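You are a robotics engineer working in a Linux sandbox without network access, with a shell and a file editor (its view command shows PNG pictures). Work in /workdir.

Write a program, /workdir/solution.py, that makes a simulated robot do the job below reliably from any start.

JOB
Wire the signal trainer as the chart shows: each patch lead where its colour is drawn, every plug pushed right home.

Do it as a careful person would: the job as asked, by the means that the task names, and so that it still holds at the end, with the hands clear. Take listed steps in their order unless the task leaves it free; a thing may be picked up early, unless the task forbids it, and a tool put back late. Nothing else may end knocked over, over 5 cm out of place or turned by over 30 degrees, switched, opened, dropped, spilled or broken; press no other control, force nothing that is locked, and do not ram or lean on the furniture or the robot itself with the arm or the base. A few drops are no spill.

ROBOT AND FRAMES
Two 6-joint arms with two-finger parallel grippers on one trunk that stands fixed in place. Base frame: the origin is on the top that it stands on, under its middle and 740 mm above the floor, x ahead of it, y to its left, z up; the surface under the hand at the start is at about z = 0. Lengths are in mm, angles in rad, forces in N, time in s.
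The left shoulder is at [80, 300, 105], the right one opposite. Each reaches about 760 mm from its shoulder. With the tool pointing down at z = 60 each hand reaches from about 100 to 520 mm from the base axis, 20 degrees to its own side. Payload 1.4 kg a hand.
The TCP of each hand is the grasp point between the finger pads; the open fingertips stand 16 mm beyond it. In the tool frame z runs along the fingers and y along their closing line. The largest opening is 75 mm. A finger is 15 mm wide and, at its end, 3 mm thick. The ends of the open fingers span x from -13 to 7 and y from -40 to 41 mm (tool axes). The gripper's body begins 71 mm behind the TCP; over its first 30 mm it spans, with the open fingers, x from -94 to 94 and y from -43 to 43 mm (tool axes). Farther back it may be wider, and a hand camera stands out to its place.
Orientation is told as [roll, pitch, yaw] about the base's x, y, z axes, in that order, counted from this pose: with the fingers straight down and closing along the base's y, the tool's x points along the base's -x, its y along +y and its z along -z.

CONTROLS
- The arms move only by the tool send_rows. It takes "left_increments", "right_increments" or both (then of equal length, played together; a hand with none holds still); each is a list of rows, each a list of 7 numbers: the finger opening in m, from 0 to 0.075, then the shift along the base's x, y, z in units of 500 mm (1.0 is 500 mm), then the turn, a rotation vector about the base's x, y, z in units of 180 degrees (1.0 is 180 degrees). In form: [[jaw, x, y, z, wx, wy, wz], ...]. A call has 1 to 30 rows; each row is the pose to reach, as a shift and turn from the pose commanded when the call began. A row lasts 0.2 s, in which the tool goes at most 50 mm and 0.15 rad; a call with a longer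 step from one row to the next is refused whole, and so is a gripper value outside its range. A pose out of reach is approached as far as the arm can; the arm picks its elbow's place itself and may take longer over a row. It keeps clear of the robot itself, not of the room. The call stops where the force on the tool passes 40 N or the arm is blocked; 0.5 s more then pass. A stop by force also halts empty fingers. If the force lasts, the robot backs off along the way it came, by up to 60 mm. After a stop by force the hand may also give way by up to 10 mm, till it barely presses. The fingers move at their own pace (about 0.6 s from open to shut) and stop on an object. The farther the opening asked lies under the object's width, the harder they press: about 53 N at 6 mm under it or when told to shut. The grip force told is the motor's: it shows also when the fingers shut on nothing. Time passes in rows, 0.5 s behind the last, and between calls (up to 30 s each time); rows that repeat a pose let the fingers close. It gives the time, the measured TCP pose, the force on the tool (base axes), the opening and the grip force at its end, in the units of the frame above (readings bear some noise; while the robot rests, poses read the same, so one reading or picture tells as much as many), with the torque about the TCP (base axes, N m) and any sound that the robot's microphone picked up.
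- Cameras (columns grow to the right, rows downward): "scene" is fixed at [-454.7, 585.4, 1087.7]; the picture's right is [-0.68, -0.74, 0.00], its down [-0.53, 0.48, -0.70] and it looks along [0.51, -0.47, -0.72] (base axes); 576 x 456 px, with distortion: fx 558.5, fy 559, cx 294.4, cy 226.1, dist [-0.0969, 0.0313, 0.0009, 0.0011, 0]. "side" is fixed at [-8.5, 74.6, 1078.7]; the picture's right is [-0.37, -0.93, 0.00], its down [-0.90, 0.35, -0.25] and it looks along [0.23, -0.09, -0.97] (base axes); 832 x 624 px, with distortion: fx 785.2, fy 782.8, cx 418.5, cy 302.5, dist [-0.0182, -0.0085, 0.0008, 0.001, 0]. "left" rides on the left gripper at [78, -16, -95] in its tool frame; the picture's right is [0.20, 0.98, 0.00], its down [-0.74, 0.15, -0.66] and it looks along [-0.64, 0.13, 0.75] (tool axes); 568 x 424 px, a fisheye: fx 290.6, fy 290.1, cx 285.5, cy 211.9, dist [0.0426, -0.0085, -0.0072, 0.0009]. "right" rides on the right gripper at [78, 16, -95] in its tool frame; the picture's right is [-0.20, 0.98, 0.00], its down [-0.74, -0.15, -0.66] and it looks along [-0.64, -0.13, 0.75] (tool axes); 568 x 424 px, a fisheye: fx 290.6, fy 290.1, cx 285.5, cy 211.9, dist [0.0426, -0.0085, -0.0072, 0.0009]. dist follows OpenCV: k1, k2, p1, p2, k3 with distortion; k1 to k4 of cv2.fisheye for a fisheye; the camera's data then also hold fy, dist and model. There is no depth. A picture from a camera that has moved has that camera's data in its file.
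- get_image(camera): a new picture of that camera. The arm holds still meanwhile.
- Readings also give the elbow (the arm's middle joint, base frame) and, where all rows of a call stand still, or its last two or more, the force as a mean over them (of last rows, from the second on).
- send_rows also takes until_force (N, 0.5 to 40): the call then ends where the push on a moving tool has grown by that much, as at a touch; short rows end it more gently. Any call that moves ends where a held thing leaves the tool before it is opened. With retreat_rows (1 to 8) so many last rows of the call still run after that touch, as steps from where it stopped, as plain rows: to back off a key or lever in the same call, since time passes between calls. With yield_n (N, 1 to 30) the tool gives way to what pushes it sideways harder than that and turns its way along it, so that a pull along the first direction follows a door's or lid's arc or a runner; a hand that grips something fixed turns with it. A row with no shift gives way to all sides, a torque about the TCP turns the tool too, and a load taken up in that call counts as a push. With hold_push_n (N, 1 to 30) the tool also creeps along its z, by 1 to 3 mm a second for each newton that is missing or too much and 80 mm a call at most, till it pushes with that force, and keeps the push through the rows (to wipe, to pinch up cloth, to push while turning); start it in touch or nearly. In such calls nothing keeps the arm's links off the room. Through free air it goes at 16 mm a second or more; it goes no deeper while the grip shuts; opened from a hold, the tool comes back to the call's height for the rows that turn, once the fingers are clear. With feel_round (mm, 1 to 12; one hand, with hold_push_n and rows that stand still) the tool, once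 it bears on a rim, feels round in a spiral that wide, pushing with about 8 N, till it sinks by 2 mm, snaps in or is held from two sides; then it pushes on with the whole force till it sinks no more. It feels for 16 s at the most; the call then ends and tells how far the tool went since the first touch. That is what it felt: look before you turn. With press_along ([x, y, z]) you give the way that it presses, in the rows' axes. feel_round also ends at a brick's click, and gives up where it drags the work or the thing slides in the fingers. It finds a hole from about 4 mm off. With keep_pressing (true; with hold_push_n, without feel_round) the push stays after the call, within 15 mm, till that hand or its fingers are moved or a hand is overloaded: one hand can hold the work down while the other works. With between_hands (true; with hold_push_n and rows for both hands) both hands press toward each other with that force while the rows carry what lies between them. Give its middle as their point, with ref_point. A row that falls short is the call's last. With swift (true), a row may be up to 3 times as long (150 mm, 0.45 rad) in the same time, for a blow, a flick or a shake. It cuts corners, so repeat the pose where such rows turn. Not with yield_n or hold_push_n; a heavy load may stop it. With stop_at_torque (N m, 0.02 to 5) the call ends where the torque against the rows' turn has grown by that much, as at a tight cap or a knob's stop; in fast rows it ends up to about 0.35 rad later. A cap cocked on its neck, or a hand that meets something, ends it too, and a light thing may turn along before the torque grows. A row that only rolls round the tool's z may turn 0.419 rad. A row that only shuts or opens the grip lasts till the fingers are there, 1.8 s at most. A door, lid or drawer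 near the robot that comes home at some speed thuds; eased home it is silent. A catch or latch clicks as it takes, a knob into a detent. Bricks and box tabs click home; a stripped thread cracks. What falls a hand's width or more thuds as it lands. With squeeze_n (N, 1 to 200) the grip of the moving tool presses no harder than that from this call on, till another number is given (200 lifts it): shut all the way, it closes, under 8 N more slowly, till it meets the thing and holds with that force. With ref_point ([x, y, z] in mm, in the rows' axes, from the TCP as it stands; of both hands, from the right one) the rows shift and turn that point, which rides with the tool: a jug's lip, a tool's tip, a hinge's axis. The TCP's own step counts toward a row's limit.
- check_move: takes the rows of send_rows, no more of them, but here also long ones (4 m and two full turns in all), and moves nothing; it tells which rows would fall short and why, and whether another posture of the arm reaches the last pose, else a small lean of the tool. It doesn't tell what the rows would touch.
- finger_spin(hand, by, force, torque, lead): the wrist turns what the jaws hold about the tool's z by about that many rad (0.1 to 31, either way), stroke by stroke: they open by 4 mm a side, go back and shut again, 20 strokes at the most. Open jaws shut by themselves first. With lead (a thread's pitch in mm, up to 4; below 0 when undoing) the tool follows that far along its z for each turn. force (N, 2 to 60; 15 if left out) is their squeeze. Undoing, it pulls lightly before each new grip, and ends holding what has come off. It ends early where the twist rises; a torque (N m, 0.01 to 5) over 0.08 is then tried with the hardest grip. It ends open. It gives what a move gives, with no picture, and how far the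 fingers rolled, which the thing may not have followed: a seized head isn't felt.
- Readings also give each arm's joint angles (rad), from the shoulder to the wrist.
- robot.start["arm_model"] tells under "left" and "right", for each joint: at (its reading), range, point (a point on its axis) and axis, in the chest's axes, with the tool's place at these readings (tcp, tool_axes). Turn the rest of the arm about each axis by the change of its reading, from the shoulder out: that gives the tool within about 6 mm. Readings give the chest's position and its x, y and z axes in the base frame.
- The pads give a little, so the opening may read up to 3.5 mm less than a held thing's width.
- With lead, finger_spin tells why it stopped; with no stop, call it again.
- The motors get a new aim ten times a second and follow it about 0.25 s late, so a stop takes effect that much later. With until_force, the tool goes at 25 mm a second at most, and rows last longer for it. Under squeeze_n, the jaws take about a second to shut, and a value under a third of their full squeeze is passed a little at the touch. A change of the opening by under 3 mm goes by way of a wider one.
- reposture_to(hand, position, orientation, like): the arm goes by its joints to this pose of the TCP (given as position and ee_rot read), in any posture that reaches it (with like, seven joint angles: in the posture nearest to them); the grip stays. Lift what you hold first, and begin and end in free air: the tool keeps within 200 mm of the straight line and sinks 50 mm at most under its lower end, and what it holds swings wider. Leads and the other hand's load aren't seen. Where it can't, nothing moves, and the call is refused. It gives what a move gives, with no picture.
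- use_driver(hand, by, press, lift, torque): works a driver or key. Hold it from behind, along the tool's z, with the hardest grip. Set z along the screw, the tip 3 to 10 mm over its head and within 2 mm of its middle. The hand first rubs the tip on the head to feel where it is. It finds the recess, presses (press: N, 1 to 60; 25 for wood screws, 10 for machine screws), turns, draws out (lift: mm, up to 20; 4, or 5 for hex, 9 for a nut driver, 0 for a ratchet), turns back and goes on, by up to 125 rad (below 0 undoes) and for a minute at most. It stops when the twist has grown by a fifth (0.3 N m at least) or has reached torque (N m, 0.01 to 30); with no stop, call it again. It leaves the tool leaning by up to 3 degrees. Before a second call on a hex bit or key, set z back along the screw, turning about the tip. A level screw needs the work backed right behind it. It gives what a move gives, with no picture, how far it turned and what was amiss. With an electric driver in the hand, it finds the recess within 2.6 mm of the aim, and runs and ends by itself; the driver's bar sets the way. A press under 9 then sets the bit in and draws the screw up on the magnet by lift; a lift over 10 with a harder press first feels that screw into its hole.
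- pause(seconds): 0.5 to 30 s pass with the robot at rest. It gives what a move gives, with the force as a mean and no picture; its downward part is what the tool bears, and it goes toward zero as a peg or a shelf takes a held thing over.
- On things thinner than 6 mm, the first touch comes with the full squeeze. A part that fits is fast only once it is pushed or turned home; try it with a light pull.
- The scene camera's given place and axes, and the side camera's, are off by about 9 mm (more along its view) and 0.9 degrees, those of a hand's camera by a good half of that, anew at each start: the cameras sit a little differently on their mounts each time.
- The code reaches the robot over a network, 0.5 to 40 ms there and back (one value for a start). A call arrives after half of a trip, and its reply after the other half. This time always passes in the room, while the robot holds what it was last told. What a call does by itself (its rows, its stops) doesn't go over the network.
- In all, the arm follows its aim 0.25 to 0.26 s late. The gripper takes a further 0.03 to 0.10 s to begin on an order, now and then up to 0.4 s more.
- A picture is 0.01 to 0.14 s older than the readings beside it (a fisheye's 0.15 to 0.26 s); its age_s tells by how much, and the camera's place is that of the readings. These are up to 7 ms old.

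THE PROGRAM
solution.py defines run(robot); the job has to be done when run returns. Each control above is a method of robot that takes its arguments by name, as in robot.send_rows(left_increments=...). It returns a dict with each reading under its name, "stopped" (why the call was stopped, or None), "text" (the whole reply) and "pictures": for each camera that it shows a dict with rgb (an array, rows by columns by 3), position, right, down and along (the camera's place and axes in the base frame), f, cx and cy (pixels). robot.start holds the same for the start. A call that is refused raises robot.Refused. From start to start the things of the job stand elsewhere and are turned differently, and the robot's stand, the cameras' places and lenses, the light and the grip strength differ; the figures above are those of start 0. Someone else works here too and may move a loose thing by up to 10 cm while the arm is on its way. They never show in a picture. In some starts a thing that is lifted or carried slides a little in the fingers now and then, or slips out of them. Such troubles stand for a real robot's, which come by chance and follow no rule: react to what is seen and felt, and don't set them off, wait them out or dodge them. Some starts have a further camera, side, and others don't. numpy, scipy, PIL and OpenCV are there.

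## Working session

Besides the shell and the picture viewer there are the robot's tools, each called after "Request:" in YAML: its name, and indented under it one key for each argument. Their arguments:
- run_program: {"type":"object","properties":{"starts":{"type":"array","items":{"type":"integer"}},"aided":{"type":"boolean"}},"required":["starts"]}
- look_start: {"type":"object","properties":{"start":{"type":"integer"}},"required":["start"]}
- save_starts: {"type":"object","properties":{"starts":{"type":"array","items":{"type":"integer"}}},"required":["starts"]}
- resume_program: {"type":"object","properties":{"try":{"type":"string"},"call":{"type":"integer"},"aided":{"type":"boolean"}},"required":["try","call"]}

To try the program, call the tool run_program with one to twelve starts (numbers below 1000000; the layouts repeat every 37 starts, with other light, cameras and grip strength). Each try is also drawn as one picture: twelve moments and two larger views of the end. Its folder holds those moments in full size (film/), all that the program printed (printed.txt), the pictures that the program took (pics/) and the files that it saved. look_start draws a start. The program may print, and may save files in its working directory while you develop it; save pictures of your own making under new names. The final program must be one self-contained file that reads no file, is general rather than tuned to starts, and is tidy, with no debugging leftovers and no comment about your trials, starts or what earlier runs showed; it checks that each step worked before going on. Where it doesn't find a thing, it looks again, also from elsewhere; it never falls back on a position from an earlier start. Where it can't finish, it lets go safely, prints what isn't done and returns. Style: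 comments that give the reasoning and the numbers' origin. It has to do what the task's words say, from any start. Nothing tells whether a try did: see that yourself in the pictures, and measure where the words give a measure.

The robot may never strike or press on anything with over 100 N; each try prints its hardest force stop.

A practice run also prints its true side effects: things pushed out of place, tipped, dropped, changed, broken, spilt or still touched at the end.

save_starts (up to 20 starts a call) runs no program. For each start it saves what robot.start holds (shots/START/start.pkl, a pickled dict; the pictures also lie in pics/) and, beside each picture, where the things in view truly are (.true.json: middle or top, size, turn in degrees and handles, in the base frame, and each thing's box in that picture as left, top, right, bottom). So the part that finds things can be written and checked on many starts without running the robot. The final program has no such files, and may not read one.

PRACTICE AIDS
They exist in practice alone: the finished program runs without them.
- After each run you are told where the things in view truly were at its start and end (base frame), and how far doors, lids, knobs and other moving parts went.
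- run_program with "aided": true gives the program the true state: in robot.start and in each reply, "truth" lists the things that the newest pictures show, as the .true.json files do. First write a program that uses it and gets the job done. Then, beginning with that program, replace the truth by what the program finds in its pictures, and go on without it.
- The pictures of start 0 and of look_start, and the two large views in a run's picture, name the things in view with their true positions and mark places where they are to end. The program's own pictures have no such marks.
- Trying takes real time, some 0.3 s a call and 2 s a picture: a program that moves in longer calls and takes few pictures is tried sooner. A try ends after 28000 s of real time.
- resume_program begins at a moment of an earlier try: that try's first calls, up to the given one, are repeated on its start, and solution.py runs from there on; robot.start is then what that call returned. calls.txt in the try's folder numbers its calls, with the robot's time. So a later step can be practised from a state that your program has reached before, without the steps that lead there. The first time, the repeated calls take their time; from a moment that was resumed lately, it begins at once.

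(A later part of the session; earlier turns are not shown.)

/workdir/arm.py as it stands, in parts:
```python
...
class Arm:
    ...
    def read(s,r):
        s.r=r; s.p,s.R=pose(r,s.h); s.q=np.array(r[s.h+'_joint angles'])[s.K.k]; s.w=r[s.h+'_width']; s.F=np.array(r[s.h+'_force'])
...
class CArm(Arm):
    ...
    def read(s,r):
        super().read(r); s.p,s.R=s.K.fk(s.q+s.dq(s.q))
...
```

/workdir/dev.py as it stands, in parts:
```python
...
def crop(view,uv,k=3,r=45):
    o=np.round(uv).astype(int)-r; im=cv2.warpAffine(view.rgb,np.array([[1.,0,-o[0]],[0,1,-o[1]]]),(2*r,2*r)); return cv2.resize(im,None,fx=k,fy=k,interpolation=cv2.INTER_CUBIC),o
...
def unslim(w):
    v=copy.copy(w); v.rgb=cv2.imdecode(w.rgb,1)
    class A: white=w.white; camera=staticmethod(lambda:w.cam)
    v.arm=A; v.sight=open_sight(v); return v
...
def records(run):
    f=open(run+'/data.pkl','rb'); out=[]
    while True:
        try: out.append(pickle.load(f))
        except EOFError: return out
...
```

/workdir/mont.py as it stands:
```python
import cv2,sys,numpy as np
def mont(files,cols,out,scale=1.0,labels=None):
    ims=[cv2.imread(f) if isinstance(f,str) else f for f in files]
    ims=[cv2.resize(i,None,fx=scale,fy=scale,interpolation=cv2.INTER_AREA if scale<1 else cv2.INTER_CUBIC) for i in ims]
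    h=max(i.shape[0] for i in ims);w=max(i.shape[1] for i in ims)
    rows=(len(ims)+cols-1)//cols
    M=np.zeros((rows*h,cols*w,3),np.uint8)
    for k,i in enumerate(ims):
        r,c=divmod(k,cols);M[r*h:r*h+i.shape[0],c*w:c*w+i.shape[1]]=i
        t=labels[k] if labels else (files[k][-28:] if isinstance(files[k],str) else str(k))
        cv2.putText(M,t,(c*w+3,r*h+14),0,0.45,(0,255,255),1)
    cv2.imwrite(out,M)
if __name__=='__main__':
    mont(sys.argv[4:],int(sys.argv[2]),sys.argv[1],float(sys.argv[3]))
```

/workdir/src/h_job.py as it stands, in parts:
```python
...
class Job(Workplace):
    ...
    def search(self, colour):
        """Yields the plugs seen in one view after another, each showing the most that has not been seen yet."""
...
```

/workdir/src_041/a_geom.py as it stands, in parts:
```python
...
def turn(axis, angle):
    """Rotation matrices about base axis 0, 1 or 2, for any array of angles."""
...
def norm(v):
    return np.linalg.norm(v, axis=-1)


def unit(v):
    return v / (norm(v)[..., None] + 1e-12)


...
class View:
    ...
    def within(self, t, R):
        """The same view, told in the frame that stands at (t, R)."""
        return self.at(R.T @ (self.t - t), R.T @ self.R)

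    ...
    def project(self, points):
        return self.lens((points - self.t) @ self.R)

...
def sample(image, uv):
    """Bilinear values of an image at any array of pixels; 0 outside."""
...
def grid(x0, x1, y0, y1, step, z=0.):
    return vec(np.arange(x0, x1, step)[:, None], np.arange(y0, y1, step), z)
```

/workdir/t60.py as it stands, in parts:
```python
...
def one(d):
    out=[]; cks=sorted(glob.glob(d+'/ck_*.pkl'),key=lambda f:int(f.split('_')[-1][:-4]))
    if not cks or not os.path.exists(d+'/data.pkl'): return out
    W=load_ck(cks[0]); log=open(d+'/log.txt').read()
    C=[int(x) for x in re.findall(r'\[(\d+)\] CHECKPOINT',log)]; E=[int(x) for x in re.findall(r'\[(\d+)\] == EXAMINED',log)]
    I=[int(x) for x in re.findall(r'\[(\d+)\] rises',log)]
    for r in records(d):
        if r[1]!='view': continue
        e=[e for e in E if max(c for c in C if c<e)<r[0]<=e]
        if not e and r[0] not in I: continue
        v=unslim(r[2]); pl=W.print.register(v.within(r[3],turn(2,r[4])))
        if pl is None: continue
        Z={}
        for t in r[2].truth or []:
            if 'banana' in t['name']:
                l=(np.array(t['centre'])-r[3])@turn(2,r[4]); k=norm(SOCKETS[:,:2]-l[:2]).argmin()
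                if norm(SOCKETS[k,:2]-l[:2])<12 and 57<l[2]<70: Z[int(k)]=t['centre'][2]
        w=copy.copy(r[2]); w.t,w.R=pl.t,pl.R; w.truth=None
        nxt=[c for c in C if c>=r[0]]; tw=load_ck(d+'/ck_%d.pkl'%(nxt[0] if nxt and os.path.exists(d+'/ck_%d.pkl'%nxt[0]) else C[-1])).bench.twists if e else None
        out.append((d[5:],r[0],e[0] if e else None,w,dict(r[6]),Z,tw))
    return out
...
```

Request:
run_program:
  starts: [37,39,42,47,53,55,58,40,46,48,61,62]
  aided: true

```text
start 37: the program ran to its end; ended at 1667 s after 1144 calls; force stops 0; side effects: none; picture: runs/044_start37/film.png
truly, at the start (base frame, mm): red patch lead middle [176.0, 173.0, 3.0]; red banana plug middle [140.0, 76.0, 6.0], turned -105.0 degrees; red banana plug middle [179.0, 69.0, 6.0], turned -107.0 degrees; green patch lead middle [174.0, -263.0, 3.0]; green banana plug middle [128.0, -171.0, 6.0], turned -65.0 degrees; green banana plug middle [166.0, -160.0, 6.0], turned -74.0 degrees; yellow patch lead middle [316.0, 271.0, 3.0]; yellow banana plug middle [323.0, 168.0, 6.0], turned -59.0 degrees; yellow banana plug middle [362.0, 178.0, 6.0], turned -78.0 degrees; white patch lead middle [393.0, -386.0, 4.0]; white banana plug middle [339.0, -294.0, 6.0], turned -90.0 degrees; white banana plug middle [378.0, -286.0, 6.0], turned 125.0 degrees; blue patch lead middle [456.0, 305.0, 3.0]; blue banana plug middle [407.0, 214.0, 6.0], turned -110.0 degrees; blue banana plug middle [445.0, 202.0, 6.0], turned -102.0 degrees; black patch lead middle [447.0, -365.0, 4.0]
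truly, at the end (base frame, mm): red patch lead middle [374.0, 28.0, 89.0]; red banana plug middle [362.0, 80.0, 60.0], turned 21.0 degrees; red banana plug middle [296.0, -24.0, 60.0], turned 172.0 degrees; green patch lead middle [369.0, -61.0, 89.0]; green banana plug middle [296.0, -62.0, 60.0], turned -4.0 degrees; yellow patch lead middle [310.0, -3.0, 81.0]; yellow banana plug middle [363.0, -25.0, 60.0], turned 30.0 degrees; white patch lead middle [297.0, -127.0, 91.0]; white banana plug middle [296.0, -119.0, 60.0], turned -113.0 degrees; white banana plug middle [363.0, -96.0, 60.0], turned 3.0 degrees; blue patch lead middle [352.0, -53.0, 84.0]; blue banana plug middle [363.0, -131.0, 60.0], turned 31.0 degrees; black patch lead middle [297.0, -185.0, 63.0]; black banana plug middle [364.0, -165.0, 60.0], turned 13.0 degrees; black banana plug middle [297.0, -157.0, 60.0], turned 54.0 degrees; encoder middle [310.0, 417.0, 10.0], turned -100.0 degrees
truly, parts that move: white spares box inner wall turns from 90 (shut) to 0 (open) degrees: 0 at the start, 0 to 0 on the way, 0 at the end
All leads are plugged in as the chart shows.

start 39: the program ran to its end; ended at 2342 s after 1621 calls; force stops 0; side effects: blue patch is still touched; picture: runs/044_start39/film.png
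truly, at the start (base frame, mm): red patch lead middle [204.0, 151.0, 3.0]; red banana plug middle [164.0, 56.0, 6.0], turned -108.0 degrees; red banana plug middle [203.0, 48.0, 6.0], turned -110.0 degrees; green patch lead middle [171.0, -345.0, 3.0]; green banana plug middle [161.0, -242.0, 6.0], turned -86.0 degrees; green banana plug middle [201.0, -246.0, 6.0], turned -95.0 degrees; yellow patch lead middle [348.0, 257.0, 3.0]; yellow banana plug middle [338.0, 154.0, 6.0], turned -69.0 degrees; yellow banana plug middle [378.0, 158.0, 6.0], turned -88.0 degrees; white patch lead middle [332.0, -385.0, 3.0]; white banana plug middle [309.0, -284.0, 6.0], turned -79.0 degrees; white banana plug middle [349.0, -284.0, 6.0], turned -88.0 degrees; blue patch lead middle [420.0, 293.0, 3.0]; blue banana plug middle [409.0, 190.0, 6.0], turned -88.0 degrees; blue banana plug middle [449.0, 194.0, 6.0], turned -80.0 degrees; black patch lead middle [447.0, -393.0, 3.0]
truly, at the end (base frame, mm): red patch lead middle [337.0, 38.0, 92.0]; red banana plug middle [328.0, -28.0, 60.0], turned -16.0 degrees; red banana plug middle [379.0, 84.0, 60.0], turned -113.0 degrees; green patch lead middle [350.0, -6.0, 84.0]; green banana plug middle [389.0, 15.0, 60.0], turned -89.0 degrees; green banana plug middle [333.0, -65.0, 60.0], turned 7.0 degrees; yellow patch lead middle [333.0, 24.0, 84.0]; yellow banana plug middle [314.0, 66.0, 60.0], turned -168.0 degrees; yellow banana plug middle [394.0, -20.0, 60.0], turned 93.0 degrees; white patch lead middle [323.0, -87.0, 111.0]; white banana plug middle [404.0, -89.0, 60.0], turned 94.0 degrees; white banana plug middle [341.0, -122.0, 60.0], turned 71.0 degrees; blue patch lead middle [349.0, -38.0, 121.0]; blue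 banana plug middle [320.0, 29.0, 60.0], turned 127.0 degrees; blue banana plug middle [409.0, -124.0, 60.0], turned 45.0 degrees; black patch lead middle [406.0, -175.0, 62.0]

start 42: the program ran to its end; ended at 1342 s after 908 calls; force stops 0; side effects: none; picture: runs/044_start42/film.png
truly, at the start (base frame, mm): red patch lead middle [244.0, 260.0, 3.0]; red banana plug middle [254.0, 156.0, 6.0], turned -79.0 degrees; red banana plug middle [292.0, 168.0, 6.0], turned -81.0 degrees; green patch lead middle [271.0, -393.0, 3.0]; green banana plug middle [232.0, -297.0, 6.0], turned -69.0 degrees; green banana plug middle [271.0, -290.0, 6.0], turned -78.0 degrees; yellow patch lead middle [378.0, 253.0, 3.0]; yellow banana plug middle [345.0, 155.0, 6.0], turned -82.0 degrees; yellow banana plug middle [385.0, 149.0, 6.0], turned -101.0 degrees; white patch lead middle [402.0, -358.0, 3.0]; white banana plug middle [342.0, -274.0, 6.0], turned -72.0 degrees; white banana plug middle [379.0, -257.0, 6.0], turned -93.0 degrees; blue patch lead middle [445.0, 270.0, 3.0]; blue banana plug middle [422.0, 170.0, 6.0], turned -95.0 degrees; blue banana plug middle [462.0, 169.0, 6.0], turned -87.0 degrees; black patch lead middle [426.0, -401.0, 4.0]
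truly, at the end (base frame, mm): red patch lead middle [341.0, 5.0, 79.0]; red banana plug middle [337.0, -38.0, 60.0], turned -158.0 degrees; red banana plug middle [383.0, 77.0, 60.0], turned 152.0 degrees; green patch lead middle [347.0, -20.0, 85.0]; green banana plug middle [396.0, 8.0, 60.0], turned -89.0 degrees; green banana plug middle [344.0, -75.0, 60.0], turned 11.0 degrees; yellow patch lead middle [321.0, 1.0, 86.0]; yellow banana plug middle [318.0, 55.0, 60.0], turned 80.0 degrees; yellow banana plug middle [403.0, -26.0, 60.0], turned -164.0 degrees; white patch lead middle [429.0, -116.0, 87.0]; white banana plug middle [417.0, -95.0, 60.0], turned -1.0 degrees; white banana plug middle [356.0, -131.0, 60.0], turned 130.0 degrees; blue patch lead middle [395.0, -45.0, 92.0]; blue banana plug middle [326.0, 18.0, 60.0], turned 126.0 degrees; blue banana plug middle [424.0, -129.0, 60.0], turned 26.0 degrees; black patch lead middle [359.0, -127.0, 101.0]
All leads are plugged in as the chart shows.

start 47: the program ran to its end; ended at 1387 s after 916 calls; force stops 0; side effects: none; picture: runs/044_start47/film.png
truly, at the start (base frame, mm): red patch lead middle [149.0, 275.0, 3.0]; red banana plug middle [114.0, 177.0, 6.0], turned -104.0 degrees; red banana plug middle [153.0, 171.0, 6.0], turned -106.0 degrees; green patch lead middle [195.0, -321.0, 3.0]; green banana plug middle [171.0, -220.0, 6.0], turned -78.0 degrees; green banana plug middle [211.0, -219.0, 6.0], turned -87.0 degrees; yellow patch lead middle [282.0, 299.0, 3.0]; yellow banana plug middle [258.0, 198.0, 6.0], turned -77.0 degrees; yellow banana plug middle [298.0, 197.0, 6.0], turned -95.0 degrees; white patch lead middle [283.0, -333.0, 3.0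]; white banana plug middle [286.0, -230.0, 6.0], turned -93.0 degrees; white banana plug middle [325.0, -238.0, 6.0], turned -102.0 degrees; blue patch lead middle [375.0, 327.0, 3.0]; blue banana plug middle [365.0, 225.0, 6.0], turned -88.0 degrees; blue banana plug middle [404.0, 228.0, 6.0], turned -80.0 degrees; black patch lead middle [423.0, -292.0, 3.0]
truly, at the end (base frame, mm): red patch lead middle [275.0, 62.0, 75.0]; red banana plug middle [266.0, 23.0, 60.0], turned -152.0 degrees; red banana plug middle [326.0, 130.0, 60.0], turned 147.0 degrees; green patch lead middle [268.0, 30.0, 73.0]; green banana plug middle [330.0, 60.0, 60.0], turned -42.0 degrees; green banana plug middle [268.0, -15.0, 60.0], turned 62.0 degrees; yellow patch lead middle [295.0, 49.0, 78.0]; yellow banana plug middle [260.0, 118.0, 61.0], turned -80.0 degrees; yellow banana plug middle [333.0, 25.0, 60.0], turned 40.0 degrees; white patch lead middle [278.0, -14.0, 112.0]; white banana plug middle [272.0, -72.0, 60.0], turned 67.0 degrees; white banana plug middle [337.0, -44.0, 60.0], turned -172.0 degrees; blue patch lead middle [277.0, -6.0, 123.0]; blue banana plug middle [262.0, 80.0, 60.0], turned 121.0 degrees; blue banana plug middle [339.0, -79.0, 60.0], turned -119.0 degrees; black patch lead middle [275.0, -69.0, 82.0]
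All leads are plugged in as the chart shows.

start 53: the program ran to its end; ended at 1522 s after 1001 calls; force stops 0; side effects: none; picture: runs/044_start53/film.png
truly, at the start (base frame, mm): red patch lead middle [241.0, 287.0, 3.0]; red banana plug middle [222.0, 185.0, 6.0], turned -95.0 degrees; red banana plug middle [262.0, 186.0, 6.0], turned -97.0 degrees; green patch lead middle [261.0, -375.0, 3.0]; green banana plug middle [235.0, -275.0, 6.0], turned -72.0 degrees; green banana plug middle [273.0, -272.0, 6.0], turned -74.0 degrees; yellow patch lead middle [189.0, 172.0, 3.0]; yellow banana plug middle [204.0, 70.0, 6.0], turned -55.0 degrees; yellow banana plug middle [242.0, 83.0, 6.0], turned -74.0 degrees; white patch lead middle [306.0, -383.0, 4.0]; white banana plug middle [316.0, -278.0, 6.0], turned -3.0 degrees; white banana plug middle [352.0, -292.0, 6.0], turned -18.0 degrees; blue patch lead middle [424.0, 259.0, 3.0]; blue banana plug middle [392.0, 161.0, 6.0], turned -100.0 degrees; blue banana plug middle [431.0, 156.0, 6.0], turned -92.0 degrees; black patch lead middle [431.0, -398.0, 3.0]
truly, at the end (base frame, mm): red patch lead middle [334.0, 41.0, 93.0]; red banana plug middle [341.0, -30.0, 60.0], turned 179.0 degrees; red banana plug middle [408.0, 74.0, 60.0], turned 149.0 degrees; green patch lead middle [347.0, -20.0, 83.0]; green banana plug middle [408.0, 4.0, 60.0], turned -89.0 degrees; green banana plug middle [341.0, -68.0, 60.0], turned 4.0 degrees; yellow patch lead middle [390.0, 45.0, 97.0]; yellow banana plug middle [408.0, -31.0, 60.0], turned 8.0 degrees; yellow banana plug middle [341.0, 65.0, 60.0], turned -93.0 degrees; white patch lead middle [363.0, -168.0, 105.0]; white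 banana plug middle [342.0, -125.0, 60.0], turned 51.0 degrees; white banana plug middle [409.0, -101.0, 60.0], turned -20.0 degrees; blue patch lead middle [372.0, -79.0, 83.0]; blue banana plug middle [341.0, 27.0, 60.0], turned 117.0 degrees; blue banana plug middle [408.0, -136.0, 60.0], turned 37.0 degrees; black patch lead middle [356.0, -119.0, 91.0]
All leads are plugged in as the chart shows.

start 55: the program ran to its end; ended at 1481 s after 993 calls; force stops 0; side effects: none; picture: runs/044_start55/film.png
truly, at the start (base frame, mm): red patch lead middle [238.0, 268.0, 3.0]; red banana plug middle [228.0, 164.0, 6.0], turned -90.0 degrees; red banana plug middle [268.0, 168.0, 6.0], turned -92.0 degrees; green patch lead middle [277.0, -361.0, 3.0]; green banana plug middle [230.0, -269.0, 6.0], turned -65.0 degrees; green banana plug middle [269.0, -258.0, 6.0], turned -74.0 degrees; yellow patch lead middle [311.0, 253.0, 3.0]; yellow banana plug middle [332.0, 151.0, 6.0], turned -52.0 degrees; yellow banana plug middle [369.0, 167.0, 6.0], turned -71.0 degrees; white patch lead middle [374.0, -373.0, 3.0]; white banana plug middle [348.0, -272.0, 6.0], turned -77.0 degrees; white banana plug middle [388.0, -270.0, 6.0], turned -86.0 degrees; blue patch lead middle [455.0, 260.0, 3.0]; blue banana plug middle [411.0, 166.0, 6.0], turned -107.0 degrees; blue banana plug middle [450.0, 157.0, 6.0], turned -99.0 degrees; black patch lead middle [441.0, -367.0, 3.0]
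truly, at the end (base frame, mm): red patch lead middle [361.0, 11.0, 81.0]; red banana plug middle [351.0, -34.0, 60.0], turned -156.0 degrees; red banana plug middle [427.0, 63.0, 60.0], turned 150.0 degrees; green patch lead middle [371.0, -17.0, 84.0]; green banana plug middle [421.0, -7.0, 60.0], turned -92.0 degrees; green banana plug middle [347.0, -72.0, 60.0], turned 12.0 degrees; yellow patch lead middle [346.0, -14.0, 87.0]; yellow banana plug middle [360.0, 60.0, 60.0], turned 176.0 degrees; yellow banana plug middle [417.0, -42.0, 60.0], turned -88.0 degrees; white patch lead middle [363.0, -173.0, 108.0]; white banana plug middle [342.0, -129.0, 60.0], turned 59.0 degrees; white banana plug middle [411.0, -112.0, 60.0], turned -41.0 degrees; blue patch lead middle [367.0, -74.0, 78.0]; blue banana plug middle [356.0, 23.0, 60.0], turned 110.0 degrees; blue banana plug middle [408.0, -146.0, 60.0], turned 26.0 degrees; black patch lead middle [343.0, -121.0, 86.0]
All leads are plugged in as the chart shows.

start 58: the program ran to its end; ended at 2304 s after 1511 calls; force stops 0; side effects: white patch is still touched; picture: runs/044_start58/film.png
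truly, at the start (base frame, mm): red patch lead middle [170.0, 234.0, 3.0]; red banana plug middle [97.0, 161.0, 6.0], turned -130.0 degrees; red banana plug middle [130.0, 139.0, 6.0], turned -132.0 degrees; green patch lead middle [186.0, -322.0, 3.0]; green banana plug middle [144.0, -227.0, 6.0], turned -68.0 degrees; green banana plug middle [183.0, -219.0, 6.0], turned -77.0 degrees; yellow patch lead middle [273.0, 334.0, 3.0]; yellow banana plug middle [266.0, 231.0, 6.0], turned -67.0 degrees; yellow banana plug middle [306.0, 236.0, 6.0], turned -86.0 degrees; white patch lead middle [337.0, -338.0, 3.0]; white banana plug middle [292.0, -241.0, 6.0], turned -79.0 degrees; white banana plug middle [330.0, -239.0, 6.0], turned 80.0 degrees; blue patch lead middle [354.0, 338.0, 3.0]; blue banana plug middle [387.0, 240.0, 6.0], turned -64.0 degrees; blue banana plug middle [421.0, 260.0, 6.0], turned -56.0 degrees; black patch lead middle [383.0, -304.0, 4.0]
truly, at the end (base frame, mm): red patch lead middle [238.0, 80.0, 72.0]; red banana plug middle [267.0, 17.0, 60.0], turned 97.0 degrees; red banana plug middle [310.0, 133.0, 60.0], turned 154.0 degrees; green patch lead middle [281.0, 44.0, 85.0]; green banana plug middle [325.0, 64.0, 60.0], turned -112.0 degrees; green banana plug middle [275.0, -20.0, 60.0], turned 30.0 degrees; yellow patch lead middle [271.0, 43.0, 115.0]; yellow banana plug middle [247.0, 110.0, 61.0], turned 127.0 degrees; yellow banana plug middle [333.0, 30.0, 60.0], turned -156.0 degrees; white patch lead middle [252.0, -146.0, 56.0]; white banana plug middle [287.0, -75.0, 60.0], turned 58.0 degrees; white banana plug middle [226.0, -156.0, 11.0], turned 72.0 degrees; blue patch lead middle [326.0, 23.0, 74.0]; blue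 banana plug middle [255.0, 73.0, 60.0], turned 123.0 degrees; blue banana plug middle [355.0, -72.0, 60.0], turned -115.0 degrees; black patch lead middle [279.0, -92.0, 108.0]

start 40: the program ran to its end; ended at 1860 s after 1258 calls; force stops 0; side effects: none; picture: runs/044_start40/film.png
truly, at the start (base frame, mm): red patch lead middle [169.0, -90.0, 3.0]; red banana plug middle [130.0, -186.0, 6.0], turned -107.0 degrees; red banana plug middle [169.0, -194.0, 6.0], turned -109.0 degrees; green patch lead middle [144.0, -611.0, 3.0]; green banana plug middle [88.0, -524.0, 6.0], turned -59.0 degrees; green banana plug middle [125.0, -509.0, 6.0], turned -68.0 degrees; yellow patch lead middle [287.0, -18.0, 3.0]; yellow banana plug middle [257.0, -117.0, 6.0], turned -80.0 degrees; yellow banana plug middle [297.0, -121.0, 6.0], turned -99.0 degrees; white patch lead middle [263.0, -662.0, 3.0]; white banana plug middle [257.0, -558.0, 6.0], turned -89.0 degrees; white banana plug middle [297.0, -564.0, 6.0], turned -98.0 degrees; blue patch lead middle [368.0, -24.0, 3.0]; blue banana plug middle [338.0, -123.0, 6.0], turned -99.0 degrees; blue banana plug middle [378.0, -127.0, 6.0], turned -91.0 degrees; black patch lead middle [424.0, -678.0, 3.0]
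truly, at the end (base frame, mm): red patch lead middle [369.0, -322.0, 78.0]; red banana plug middle [301.0, -341.0, 60.0], turned -153.0 degrees; red banana plug middle [365.0, -235.0, 60.0], turned 8.0 degrees; green patch lead middle [363.0, -334.0, 71.0]; green banana plug middle [367.0, -305.0, 60.0], turned -1.0 degrees; green banana plug middle [303.0, -379.0, 60.0], turned 155.0 degrees; yellow patch lead middle [345.0, -307.0, 73.0]; yellow banana plug middle [368.0, -340.0, 61.0], turned 60.0 degrees; yellow banana plug middle [298.0, -246.0, 60.0], turned -75.0 degrees; white patch lead middle [371.0, -450.0, 104.0]; white banana plug middle [370.0, -410.0, 60.0], turned -14.0 degrees; white banana plug middle [304.0, -436.0, 60.0], turned 122.0 degrees; blue patch lead middle [360.0, -336.0, 82.0]; blue banana plug middle [299.0, -284.0, 60.0], turned 48.0 degrees; blue banana plug middle [372.0, -445.0, 60.0], turned -110.0 degrees; black patch lead middle [362.0, -474.0, 103.0]
All leads are plugged in as the chart shows.

start 46: the program ran to its end; ended at 2334 s after 1685 calls; force stops 1, the hardest at 40 N; side effects: none; picture: runs/044_start46/film.png
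truly, at the start (base frame, mm): red patch lead middle [272.0, -25.0, 3.0]; red banana plug middle [270.0, -128.0, 6.0], turned -85.0 degrees; red banana plug middle [310.0, -121.0, 6.0], turned -87.0 degrees; green patch lead middle [206.0, -569.0, 3.0]; green banana plug middle [184.0, -468.0, 6.0], turned -79.0 degrees; green banana plug middle [224.0, -467.0, 6.0], turned -88.0 degrees; yellow patch lead middle [384.0, -29.0, 3.0]; yellow banana plug middle [362.0, -131.0, 6.0], turned -76.0 degrees; yellow banana plug middle [402.0, -132.0, 6.0], turned -95.0 degrees; white patch lead middle [302.0, -635.0, 3.0]; white banana plug middle [308.0, -532.0, 6.0], turned -95.0 degrees; white banana plug middle [347.0, -542.0, 6.0], turned -104.0 degrees; blue patch lead middle [563.0, -22.0, 3.0]; blue banana plug middle [501.0, -104.0, 6.0], turned -119.0 degrees; blue banana plug middle [536.0, -122.0, 6.0], turned -111.0 degrees; black patch lead middle [487.0, -679.0, 3.0]
truly, at the end (base frame, mm): red patch lead middle [441.0, -258.0, 78.0]; red banana plug middle [403.0, -329.0, 60.0], turned -138.0 degrees; red banana plug middle [471.0, -226.0, 60.0], turned 13.0 degrees; green patch lead middle [477.0, -366.0, 95.0]; green banana plug middle [471.0, -296.0, 60.0], turned 175.0 degrees; green banana plug middle [403.0, -367.0, 60.0], turned 155.0 degrees; yellow patch lead middle [456.0, -304.0, 75.0]; yellow banana plug middle [404.0, -234.0, 60.0], turned -63.0 degrees; yellow banana plug middle [470.0, -331.0, 62.0], turned 31.0 degrees; white patch lead middle [406.0, -492.0, 52.0]; white banana plug middle [403.0, -424.0, 60.0], turned 120.0 degrees; white banana plug middle [299.0, -457.0, 6.0], turned 45.0 degrees; blue patch lead middle [411.0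, -388.0, 90.0]; blue banana plug middle [404.0, -272.0, 60.0], turned 81.0 degrees; blue banana plug middle [470.0, -436.0, 60.0], turned -27.0 degrees; black patch lead middle [395.0, -534.0, 46.0]

start 48: the program ran to its end; ended at 2393 s after 1635 calls; force stops 0; side effects: none; picture: runs/044_start48/film.png
truly, at the start (base frame, mm): red patch lead middle [324.0, -46.0, 3.0]; red banana plug middle [301.0, -147.0, 6.0], turned -97.0 degrees; red banana plug middle [341.0, -148.0, 6.0], turned -99.0 degrees; green patch lead middle [341.0, -675.0, 3.0]; green banana plug middle [288.0, -586.0, 6.0], turned -61.0 degrees; green banana plug middle [325.0, -573.0, 6.0], turned -70.0 degrees; yellow patch lead middle [430.0, -6.0, 3.0]; yellow banana plug middle [383.0, -98.0, 6.0], turned -90.0 degrees; yellow banana plug middle [421.0, -109.0, 6.0], turned -109.0 degrees; white patch lead middle [425.0, -657.0, 4.0]; white banana plug middle [391.0, -557.0, 6.0], turned -106.0 degrees; white banana plug middle [428.0, -557.0, 6.0], turned 133.0 degrees; blue patch lead middle [490.0, -73.0, 3.0]; blue banana plug middle [463.0, -173.0, 6.0], turned -97.0 degrees; blue banana plug middle [503.0, -176.0, 6.0], turned -89.0 degrees; black patch lead middle [474.0, -671.0, 4.0]
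truly, at the end (base frame, mm): red patch lead middle [375.0, -298.0, 76.0]; red banana plug middle [316.0, -326.0, 60.0], turned -146.0 degrees; red banana plug middle [374.0, -218.0, 60.0], turned -85.0 degrees; green patch lead middle [385.0, -319.0, 75.0]; green banana plug middle [380.0, -287.0, 60.0], turned 1.0 degrees; green banana plug middle [319.0, -364.0, 60.0], turned 162.0 degrees; yellow patch lead middle [333.0, -281.0, 84.0]; yellow banana plug middle [308.0, -232.0, 60.0], turned -36.0 degrees; yellow banana plug middle [383.0, -322.0, 62.0], turned -85.0 degrees; white patch lead middle [346.0, -401.0, 86.0]; white banana plug middle [324.0, -421.0, 60.0], turned -97.0 degrees; white banana plug middle [389.0, -392.0, 60.0], turned 84.0 degrees; blue patch lead middle [380.0, -339.0, 71.0]; blue banana plug middle [311.0, -269.0, 61.0], turned 75.0 degrees; blue banana plug middle [392.0, -427.0, 60.0], turned -108.0 degrees; black patch lead middle [330.0, -462.0, 87.0]

start 61: the program ran to its end; ended at 2387 s after 1703 calls; force stops 0; side effects: green patch is still touched; picture: runs/044_start61/film.png
truly, at the start (base frame, mm): red patch lead middle [100.0, -99.0, 3.0]; red banana plug middle [142.0, -194.0, 6.0], turned -61.0 degrees; red banana plug middle [175.0, -171.0, 6.0], turned -63.0 degrees; green patch lead middle [136.0, -548.0, 3.0]; green banana plug middle [118.0, -446.0, 6.0], turned -81.0 degrees; green banana plug middle [158.0, -447.0, 6.0], turned -90.0 degrees; yellow patch lead middle [326.0, 24.0, 3.0]; yellow banana plug middle [289.0, -72.0, 6.0], turned -85.0 degrees; yellow banana plug middle [328.0, -79.0, 6.0], turned -103.0 degrees; white patch lead middle [342.0, -599.0, 4.0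]; white banana plug middle [285.0, -513.0, 6.0], turned 47.0 degrees; white banana plug middle [324.0, -496.0, 6.0], turned -4.0 degrees; blue patch lead middle [384.0, 8.0, 3.0]; blue banana plug middle [370.0, -94.0, 6.0], turned -90.0 degrees; blue banana plug middle [410.0, -92.0, 6.0], turned -82.0 degrees; black patch lead middle [358.0, -630.0, 4.0]
truly, at the end (base frame, mm): red patch lead middle [350.0, -226.0, 73.0]; red banana plug middle [351.0, -162.0, 60.0], turned 87.0 degrees; red banana plug middle [287.0, -268.0, 60.0], turned 13.0 degrees; green patch lead middle [328.0, -247.0, 79.0]; green banana plug middle [354.0, -233.0, 60.0], turned 14.0 degrees; green banana plug middle [288.0, -306.0, 60.0], turned 53.0 degrees; yellow patch lead middle [351.0, -186.0, 78.0]; yellow banana plug middle [284.0, -173.0, 60.0], turned 37.0 degrees; yellow banana plug middle [354.0, -267.0, 60.0], turned 7.0 degrees; white patch lead middle [309.0, -321.0, 101.0]; white banana plug middle [290.0, -363.0, 60.0], turned 27.0 degrees; white banana plug middle [356.0, -337.0, 60.0], turned 171.0 degrees; blue patch lead middle [304.0, -305.0, 73.0]; blue banana plug middle [286.0, -211.0, 60.0], turned 165.0 degrees; blue banana plug middle [357.0, -372.0, 60.0], turned 6.0 degrees; black patch lead middle [304.0, -421.0, 69.0]

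start 62: the program ran to its end; ended at 1378 s after 957 calls; force stops 0; side effects: none; picture: runs/044_start62/film.png
truly, at the start (base frame, mm): red patch lead middle [172.0, -236.0, 3.0]; red banana plug middle [212.0, -331.0, 6.0], turned -62.0 degrees; red banana plug middle [246.0, -309.0, 6.0], turned -64.0 degrees; green patch lead middle [210.0, -642.0, 3.0]; green banana plug middle [215.0, -538.0, 6.0], turned -94.0 degrees; green banana plug middle [254.0, -548.0, 6.0], turned -104.0 degrees; yellow patch lead middle [380.0, -61.0, 3.0]; yellow banana plug middle [364.0, -163.0, 6.0], turned -73.0 degrees; yellow banana plug middle [404.0, -162.0, 6.0], turned -91.0 degrees; white patch lead middle [348.0, -707.0, 3.0]; white banana plug middle [366.0, -605.0, 6.0], turned -102.0 degrees; white banana plug middle [403.0, -620.0, 6.0], turned -111.0 degrees; blue patch lead middle [446.0, -75.0, 3.0]; blue banana plug middle [440.0, -178.0, 6.0], turned -85.0 degrees; blue banana plug middle [480.0, -173.0, 6.0], turned -77.0 degrees; black patch lead middle [488.0, -720.0, 3.0]
truly, at the end (base frame, mm): red patch lead middle [463.0, -313.0, 86.0]; red banana plug middle [482.0, -278.0, 60.0], turned 2.0 degrees; red banana plug middle [402.0, -372.0, 60.0], turned 169.0 degrees; green patch lead middle [412.0, -337.0, 78.0]; green banana plug middle [473.0, -347.0, 60.0], turned -117.0 degrees; green banana plug middle [396.0, -409.0, 60.0], turned 143.0 degrees; yellow patch lead middle [477.0, -310.0, 105.0]; yellow banana plug middle [468.0, -382.0, 60.0], turned -36.0 degrees; yellow banana plug middle [415.0, -278.0, 60.0], turned -74.0 degrees; white patch lead middle [405.0, -508.0, 85.0]; white banana plug middle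 [389.0, -466.0, 60.0], turned 103.0 degrees; white banana plug middle [458.0, -451.0, 60.0], turned -22.0 degrees; blue patch lead middle [448.0, -433.0, 94.0]; blue banana plug middle [409.0, -315.0, 60.0], turned 61.0 degrees; blue banana plug middle [454.0, -486.0, 60.0], turned -53.0 degrees; black patch lead middle [452.0, -469.0, 80.0]
All leads are plugged in as the chart shows.
```

```bash
cd /workdir && cat sm.py | head -40; python3 sm.py 044 | cut -c1-1300
```

```text
import sys,glob,re,collections
# compact story of each run
T=collections.Counter()
for d in sorted(glob.glob(f'runs/{sys.argv[1]}_start*'),key=lambda d:int(d.split('start')[1])):
    if sys.argv[2:] and d.split('start')[1] not in sys.argv[2:]: continue
    o=[]
    for l in open(d+'/log.txt'):
        m=re.match(r'\[(\d+)\] *(.*)',l)
        if not m: continue
        n,t=m.groups(); w=t.split()
        if t.startswith('== PLAN'): o.append(f'{w[2][:3]}{w[3]}{w[4][0].upper()}@{n}')
        elif t.startswith('== MOVE'): o.append(f'MV@{n}')
        elif t.startswith('== STIR'): o.append('st')
        elif t.startswith('== SEATED'): o.append('=')
        elif t.startswith('== SNAG'): o.append('SNAG@'+n)
        elif t.startswith('peck'): o.append('.')
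        elif t.startswith('BUG'): o.append('BUG@'+n)
        elif t.startswith('== EXAM'): o.append('EXAM@'+n)
        elif t.startswith('== '): o.append(t[3:20])
        elif t.startswith('SETBACK'):
            k=[b for a,b in(('came down','down'),('not gripped','grip'),('slipped','slip'),('no loose','lost'),('cannot get','noget'),('cannot take','notake'),('held up','heldup'),('no clear','noway'),('holds the hand','taut'),('did not go','nogo'),('turned in','turned'),('not turn','noturn'),('no wall','nowall'),('not stay','nostay'),('missed','missed'),('bug','BUG'),('','?')) if a in t][0]; o.append('!'+k); T[k]+=1
        elif t.startswith('heard pop'): o.append('POP')
        elif t.startswith('heard snap'): o.append('✓')
        elif t.startswith('STOP') and 'force' in t: o.append('FORCE@'+n)
    o=re.sub(r'(SNAG@\d+)((?: SNAG@\d+| UNHOOK \d)+)',lambda m:m.group(1)+'+%d'%m.group(2).count('SNAG'),' '.join(o)).split(' ')
    print(d.split('start')[1]+':',' '.join(o).replace(' ✓','✓').replace(' .','.').replace(' =','=').replace('.✓=','✓'))
print(dict(T))
37: gre11R@48✓ gre2R@109✓ red10L@163.✓ red0R@228✓ yel8L@282✓ yel3R@339✓ WRING yellow 8 ri blu9L@419.✓ blu6R@491✓ bla7R@552.✓ bla13R@623.✓ whi12R@675✓ MV@727 !missed !noget REHANG white EXAM@788 POP... st✓ whi5R@900 !noway REHANG white EXAM@942 POP✓ whi5R@1001..✓ EXAM@1141 DONE 12 t 1662.6
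39: gre11R@50✓ gre2R@105✓ red10L@165... st. !turned red10L@261✓ MV@311 red0R@338 !noway red0R@355 !noway red0R@372 !noway REHANG red EXAM@400 POP✓ red0R@456 !grip red0L@497 !noway yel8L@525.✓ yel3L@580✓ blu9L@641.✓ blu6R@715✓ bla7R@773✓ bla13R@820.✓ whi12R@875✓ MV@931 whi5R@948✓ SNAG@989+0 MV@1011 red0L@1032. !? red0R@1112. !? REHANG red EXAM@1192 POP✓ red0L@1273.✓ EXAM@1399 RESEAT 3 POP st... st. !turned SNAG@1464+1 yel3L@1496 !grip MV@1540 yel3L@1563.✓ CAP 12
40: gre11R@28.✓ gre2R@88✓ red0R@146✓ red10R@197✓ yel8R@246✓ yel3R@294✓ WRING yellow 8 ri blu9R@371✓ blu6R@419✓ bla7R@471.✓ !noget REHANG black EXAM@557 POP✓ bla13R@617✓ whi12R@659✓ whi5R@708 whi5R@718 !down whi5R@744✓ EXAM@836 RESEAT 3 POP st... st.... st.... st !nogo yel3R@996... st. !turned yel3R@1089. st✓ EXAM@1257 DONE 12 t 1857.6
42: gre11R@48✓ gre2R@104✓ red0L@158✓ red10L@205... st.✓ yel8L@299✓ yel3L@347✓ WRING yellow 8 le blu9L@420✓ MV@473 blu6R@504.✓ bla7R@563✓ bla13R@608✓ whi12R@653✓ whi5R@698.✓ EXAM@803 RESEAT 5 POP st.✓ EXAM@904 DONE 12 t 1336.3
46: gre11R@27✓ gre2R@77✓ red0R@131✓ red10R@175✓ yel8R@231.✓ MV@291 yel3R@308.✓ WRING yellow 8 ri blu9R@405✓ blu6R@457✓ bla7R@512 SNAG@515+0✓ bla13R@594 bla13R@606 SNAG@647 !heldup MV@742 SNAG@756 !heldup bla13R@792 SNAG@824+0 MV@875 bla13R@955 FORCE@976 !slip REHANG black EXAM@1006 POP SNAG@1021 !heldup bla13R@1051..✓ MV@1124 SNAG@1147+0 bla7R@1215 !grip SNAG@1260+0 bla7R@1321 SNAG@1360+0 MV@1421 SNAG@1434 !heldup !noget REHANG black EXAM@1543 POP SNAG@1557 !heldup bla13R@1585 !grip whi12R@1630✓ CAP 9
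47: gre11R@51.✓ gre2L@122✓ red0L@177.✓ red10L@238✓ yel8L@291✓ MV@336 yel3R@365✓ WRING yellow 8 ri blu9L@445✓ MV@496 blu6L@510.✓ bla7R@577.✓ bla13R@633..✓ whi12R@697✓ whi5L@758✓ EXAM@911 DONE 12 t 1381.1
48: gre11R@27✓ gre2R@79✓ red0R@131.✓ red10R@188✓ yel8R@238✓ yel3R@289.✓ blu9R@362. st✓ blu6R@457✓ bla7R@512✓ bla13R@568.✓ whi12R@627 whi12R@636 !grip MV@671 whi12R@685. st. st. st.✓ PROUD white 12 POP !nogo EXAM@875 whi12R@883 !grip whi12R@925✓ whi5R@988 !grip MV@1017 whi5R@1036. st.✓ PROUD white 5 POP st... st.... st...✓ EXAM@1325 RESEAT 3 POP st... st✓ RESEAT 9 POP st✓ RESEAT 5 POP st✓ EXAM@1512 WRING red 0 right RESEAT 3 POP st✓ EXAM@1635 CAP 12
53: gre11R@49✓ gre2R@102✓ red0L@155..✓ red10L@228.✓ yel8L@293.✓ PROUD yellow 8 POP st✓ yel3L@363✓ WRING yellow 8 le blu9L@436✓ blu6R@501 !taut blu6R@552 !grip blu6R@594✓ bla7R@653.✓ bla13R@708... st✓ whi12R@792✓ whi5R@854 !grip whi5R@887✓ EXAM@997 DONE 12 t 1517.0
55: gre11R@50... st..✓ gre2R@156.✓ red0L@225✓ red10L@273✓ yel8L@320✓ yel3L@363✓ blu9L@414..✓ blu6R@500✓ bla7R@552✓ bla13R@603✓ whi12R@648✓ whi5R@698✓ EXAM@825 RESEAT 2 POP st... st✓ EXAM@987 DONE 12 t 1473.8
58: gre11R@48.✓ gre2R@107✓ red0L@165.✓ red10L@222.✓ yel8L@287✓ yel3L@335✓ blu9L@385✓ blu6L@431.✓ bla7R@513✓ bla13R@568 bla13R@576..✓ whi12R@650 !grip MV@682 whi12R@697 !grip whi12R@726✓ MV@810 whi5L@849... !? whi5R@946 SNAG@950+0... st.... st.... st !nogo SNAG@1107+1 whi5R@1135 !grip REHANG white EXAM@1169 POP SNAG@1193 !? whi12R@1220✓ MV@1280 whi5R@1307 whi5L@1329. !? whi5R@1417. !? SNAG@1485+1 MV@1494 SNAG@1503 !heldup CAP 11
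61: gre11R@28✓ gre2R@82✓ red10R@133✓ red0R@177 !grip MV@218 red0R@236✓ yel8R@281✓ yel3R@330✓ WRING yellow 8 ri blu9R@406✓ blu6R@452✓ bla7R@511✓ bla13R@560 !grip bla13R@609.✓ whi12R@679✓ !lost REHANG white EXAM@833 POP✓ MV@888 whi5R@902 !slip whi5R@953✓ EXAM@1053 RESEAT 11 POP st✓ RESEAT 3 POP st.✓ EXAM@1194 RESEAT 2 POP st✓ WRING blue 9 righ RESEAT 11 POP st.✓ WRING red 0 right RESEAT 3 POP st.✓ EXAM@1420 WRING red 0 right RESEAT 3 POP st.✓ EXAM@1535 WRING green 11 ri RESEAT 2 POP st. st. st. st✓ CAP 12
62: gre11R@27.✓ gre2R@87✓ red10R@136✓ red0R@180✓ yel8R@238✓ yel3R@289✓ WRING yellow 8 ri blu9R@361✓ blu6R@408✓ SNAG@459+0 MV@473 bla13R@492 !down bla7R@512✓ bla13R@558...✓ PROUD black 13 POP st✓ whi12R@652✓ whi5R@710.✓ PROUD white 5 POP st.✓ PROUD white 5 POP st✓ EXAM@857 RESEAT 5 POP st✓ EXAM@955 DONE 12 t 1375.8
{'missed': 1, 'noget': 3, 'noway': 5, 'turned': 3, 'grip': 14, '?': 6, 'down': 2, 'nogo': 3, 'heldup': 6, 'slip': 2, 'taut': 1, 'lost': 1}
```

```bash
cd /workdir && grep -h "== WRING" runs/044_start*/log.txt | cut -c1-90; grep -A22 "== WRING" runs/044_start37/log.txt | grep -v travel | cut -c1-130 | head -22; cat > t67.py <<'E'
from dev import *
import re
ims=[];L=[]
for s in (37,40,42,46,47,53,61,62):
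    d=f'runs/044_start{s}'; log=open(d+'/log.txt').read(); R={r[0]:r for r in records(d) if r[1]=='view'}
    a=re.search(r'WRING \w+ \d+ \w+ (\S+)',log).group(1)
    for n in re.findall(r'\[(\d+)\] trial view',log):
        r=R[int(n)]; v=unslim(r[2]).within(r[3],turn(2,r[4]))
        ims.append(sample(v.rgb,v.project(grid(-150,70,-70,190,.9,TOP+10)))[::-1,::-1,::-1].copy()); L.append(f'{s}:{n} {a}')
mont(ims,4,'v/a.png',1,labels=L)
E
python3 t67.py
```

```text
[388] == WRING yellow 8 right -100.0 side -82.87 18.0
[344] == WRING yellow 8 right -100.0 side -159.48 18.0
[392] == WRING yellow 8 left -100.0 side 166.41 18.0
[377] == WRING yellow 8 right -100.0 side -148.51 18.0
[412] == WRING yellow 8 right 100.0 side -176.83 21.0
[1512] == WRING red 0 right -100.0 side -80.64 18.0
[410] == WRING yellow 8 left 100.0 side 78.91 18.0
[379] == WRING yellow 8 right 100.0 side 127.58 18.0
[1225] == WRING blue 9 right 100.0 side 158.8 21.0
[1282] == WRING red 0 right -100.0 side -77.25 21.0
[1420] == WRING red 0 right -100.0 side -86.68 21.0
[1535] == WRING green 11 right -100.0 side -122.47 21.0
[334] == WRING yellow 8 right -100.0 side -149.67 18.0
[388] == WRING yellow 8 right -100.0 side -82.87 18.0
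[392] sight 8 tip-hole [ 0.3 -4.  56. ] mouth-kin [-0.3  0.1  0.1]
[393] about it [-1.4 -0.4 -1.5] [8.3 8.9 3.4]
[394] gripped it 11.0
[395] swing [ 0.2 -0.4 -0.1] [ 9. 12. 18. 18. 12. 19.] [6.9 7.9 3.2] 11.0
[396] swing [-0.5  0.3 -0.1] [ 4. 16. 24. 24.  4. 19.] [7.7 7.1 2.5] 11.0
[397] swing [-0.7  0.2 -0.1] [ 1. 13. 22. 22.  8. 18.] [5.4 6.4 2. ] 11.0
[398] swing [-0.8  0.  -0.5] [ 3. 18. 14. 16.  6. 18.] [1.4 1.9 2.7] 11.0
[399] swing [-0.7  0.6 -0.1] [ 1. 11.  2.  0.  8. 14.] [ -3.7 -10.    0.4] 11.0
[400] swing [-0.8  0.6  0. ] [ 2. 15.  7.  5. 15.  9.] [ -4.6 -10.3  -0.1] 11.0
[401] swing [-1.1  0.6  0.1] [ 0.  8.  6.  5.  4. 14.] [-4.2 -8.9  0.1] 11.0
[402] swing [-0.9  0.1 -0.2] [ 8.  2. 15. 14. 10. 15.] [ -6.3 -10.6  -0.5] 11.0
[403] press 14 [ -1.4  -0.4 -18.1] [ 0.6 -2.  11.1] 
[410] trial view
[410] CHECKPOINT blue t 624.8 wall 957.92 moves,pics [799.9 101.2] cpu 44.16
[410] plans left P 3.9/6.4 left M 3.6/6.4
[419] plugs blue q0.86! [ 85 249   6] -107 q0.83! [ 47 262   7] -108 q0.41 [-88 141   8] 41 d-6 r-18
[419] plans left P 0.6/4.3 left M 0.6/4.4 left P 0.4/2.5 left M 0.1/2.5
[419] == PLAN blue 9 left cost 0.06 2.5 slant -55.14 at [ 47.2 262.3   6.6] open 28.0 roll 0.0
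```

View /workdir/v/a.png

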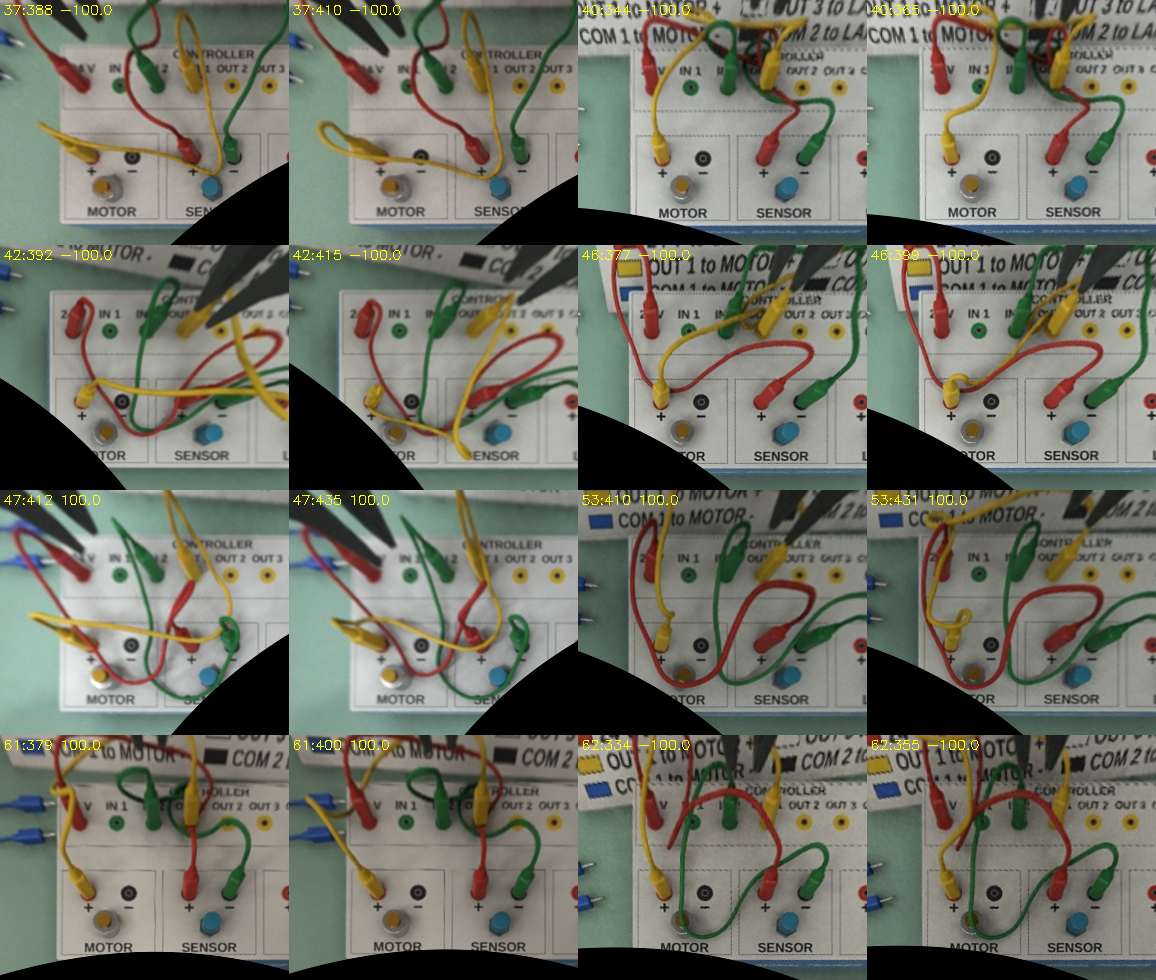

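```bash
cd /workdir && cat > t68.py <<'E'
from dev import *
import re,sys,ast
# examinations: suspicious sockets with their true heights
for d in sorted(glob.glob(f'runs/{sys.argv[1]}_start*')):
    log=open(d+'/log.txt').read(); V=[r for r in records(d) if r[1]=='view']
    C=[int(x) for x in re.findall(r'\[(\d+)\] CHECKPOINT',log)]
    for m in re.finditer(r'\[(\d+)\] == EXAMINED (\d+) (.*)',log):
        n=int(m.group(1)); E=ast.literal_eval(m.group(3)); c0=max(c for c in C if c<n); Z={}
        for r in V:
            if c0<r[0]<=n:
                for t in r[2].truth or []:
                    if 'banana' in t['name']:
                        l=(np.array(t['centre'])-r[3])@turn(2,r[4]); k=norm(SOCKETS[:,:2]-l[:2]).argmin()
                        if norm(SOCKETS[k,:2]-l[:2])<12 and 57<l[2]<70: Z[int(k)]=int(t['centre'][2])
        nxt=min([int(x) for x in re.findall(r'\[(\d+)\] == EXAMINED',log) if int(x)>n]+[99999])
        RS=[int(s) for c,s in re.findall(r'\[(\d+)\] == RESEAT (\d+)',log) if n<=int(c)<nxt]
        if len(E)>2: print(d[-2:],n,'v'+m.group(2),' | '.join('%s%d z%s %s %s'%('*'*(i in RS),i,Z.get(i),e[2],str(e[1]).replace(' ','')) for i,e in E.items() if i in RS or Z.get(i,0)>60 or int(e[2][1:])>87))
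E
python3 t68.py 044
```

```text
37 1141 v19 
39 1399 v17 *3 z60 g77 [6.25]
40 836 v13 *3 z63 g95 [2.75,4.0,2.75]
40 1257 v17 3 z61 y85 [0.75,-0.75,0.5,0.25,2.5,0.25]
42 803 v15 *5 z60 b77 [1.0,6.0,4.0,7.0]
42 904 v18 
47 911 v22 8 z61 r50 [1.5,1.0,1.0,1.25,1.25,1.0,1.25]
48 1325 v18 *3 z63 r93 [3.5,3.5,3.0,5.0,3.0] | *9 z63 y95 [2.0,3.0,2.75,2.5,1.75,1.0,2.75,2.75,2.0] | *5 z60 b72 [4.75,7.0,7.0]
48 1512 v15 *3 z62 r94 [2.0,4.5,4.5,2.25] | 9 z60 y95 [0.0,0.75,0.25,0.5,0.5,0.25]
48 1635 v19 3 z62 r89 [2.0,2.0,1.5] | 9 z61 y95 [0.25,1.0,0.5,0.5,0.75,0.5]
53 997 v18 6 z60 b89 [0.75,0.75,1.0,0.5,0.25,0.0,3.75,0.25,0.5]
55 825 v21 *2 z61 y58 [0.75,2.0,1.5]
55 987 v24 
61 1053 v15 *11 z60 b96 [0.75,6.75,0.75,0.75,7.0] | *3 z63 r89 [3.75,2.75,2.5,4.5]
61 1194 v17 *2 z60 y85 [1.5] | *11 z60 b95 [1.25,6.0,1.0,1.0,0.5,0.25] | *3 z63 r93 [3.5,3.25,3.25,4.0]
61 1420 v19 *3 z63 r89 [4.25,3.0,4.25,3.0]
61 1535 v15 *2 z60 g89 [1.25,1.0]
62 857 v16 *5 z63 b93 [2.75,4.0,3.75,4.75]
62 955 v19 
```

```bash
cd /workdir && cat > px.py <<'E'
from dev import *
import sys
# usage: px.py run cols start:from:to:socket:n  : the n views (spread by direction) about a socket
ims=[];L=[]
for a in sys.argv[3:]:
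    s,f,t,k,n=map(int,a.split(':')); C=[]
    for r in records(f'runs/{sys.argv[1]}_start{s}'):
        if r[1]=='view' and f<=r[0]<=t:
            v=unslim(r[2]).within(r[3],turn(2,r[4])); uv=v.project(SOCKETS[k]+10*UP)
            if sample(v.sight,uv[None])[0] and norm(v.t-SOCKETS[k])<300: C.append((r[0],v,uv))
    ch=C[:1]
    while len(ch)<min(n,len(C)): ch.append(max(C,key=lambda c:min(norm(unit(c[1].t-SOCKETS[k])-unit(o[1].t-SOCKETS[k])) for o in ch)))
    for c,v,uv in ch:
        rr=int(290*60/norm(v.t-SOCKETS[k])); ims.append(cv2.resize(crop(v,uv,1,rr)[0][...,::-1].copy(),(290,290),interpolation=cv2.INTER_CUBIC)); L.append(f'{s}:{c}')
mont(ims,int(sys.argv[2]),'v/a.png',1,labels=L)
E
python3 px.py 044 4 48:1440:1512:3:4 48:1580:1635:3:4 61:1130:1194:3:4 61:1355:1420:3:4
```

```text
(no output)
```

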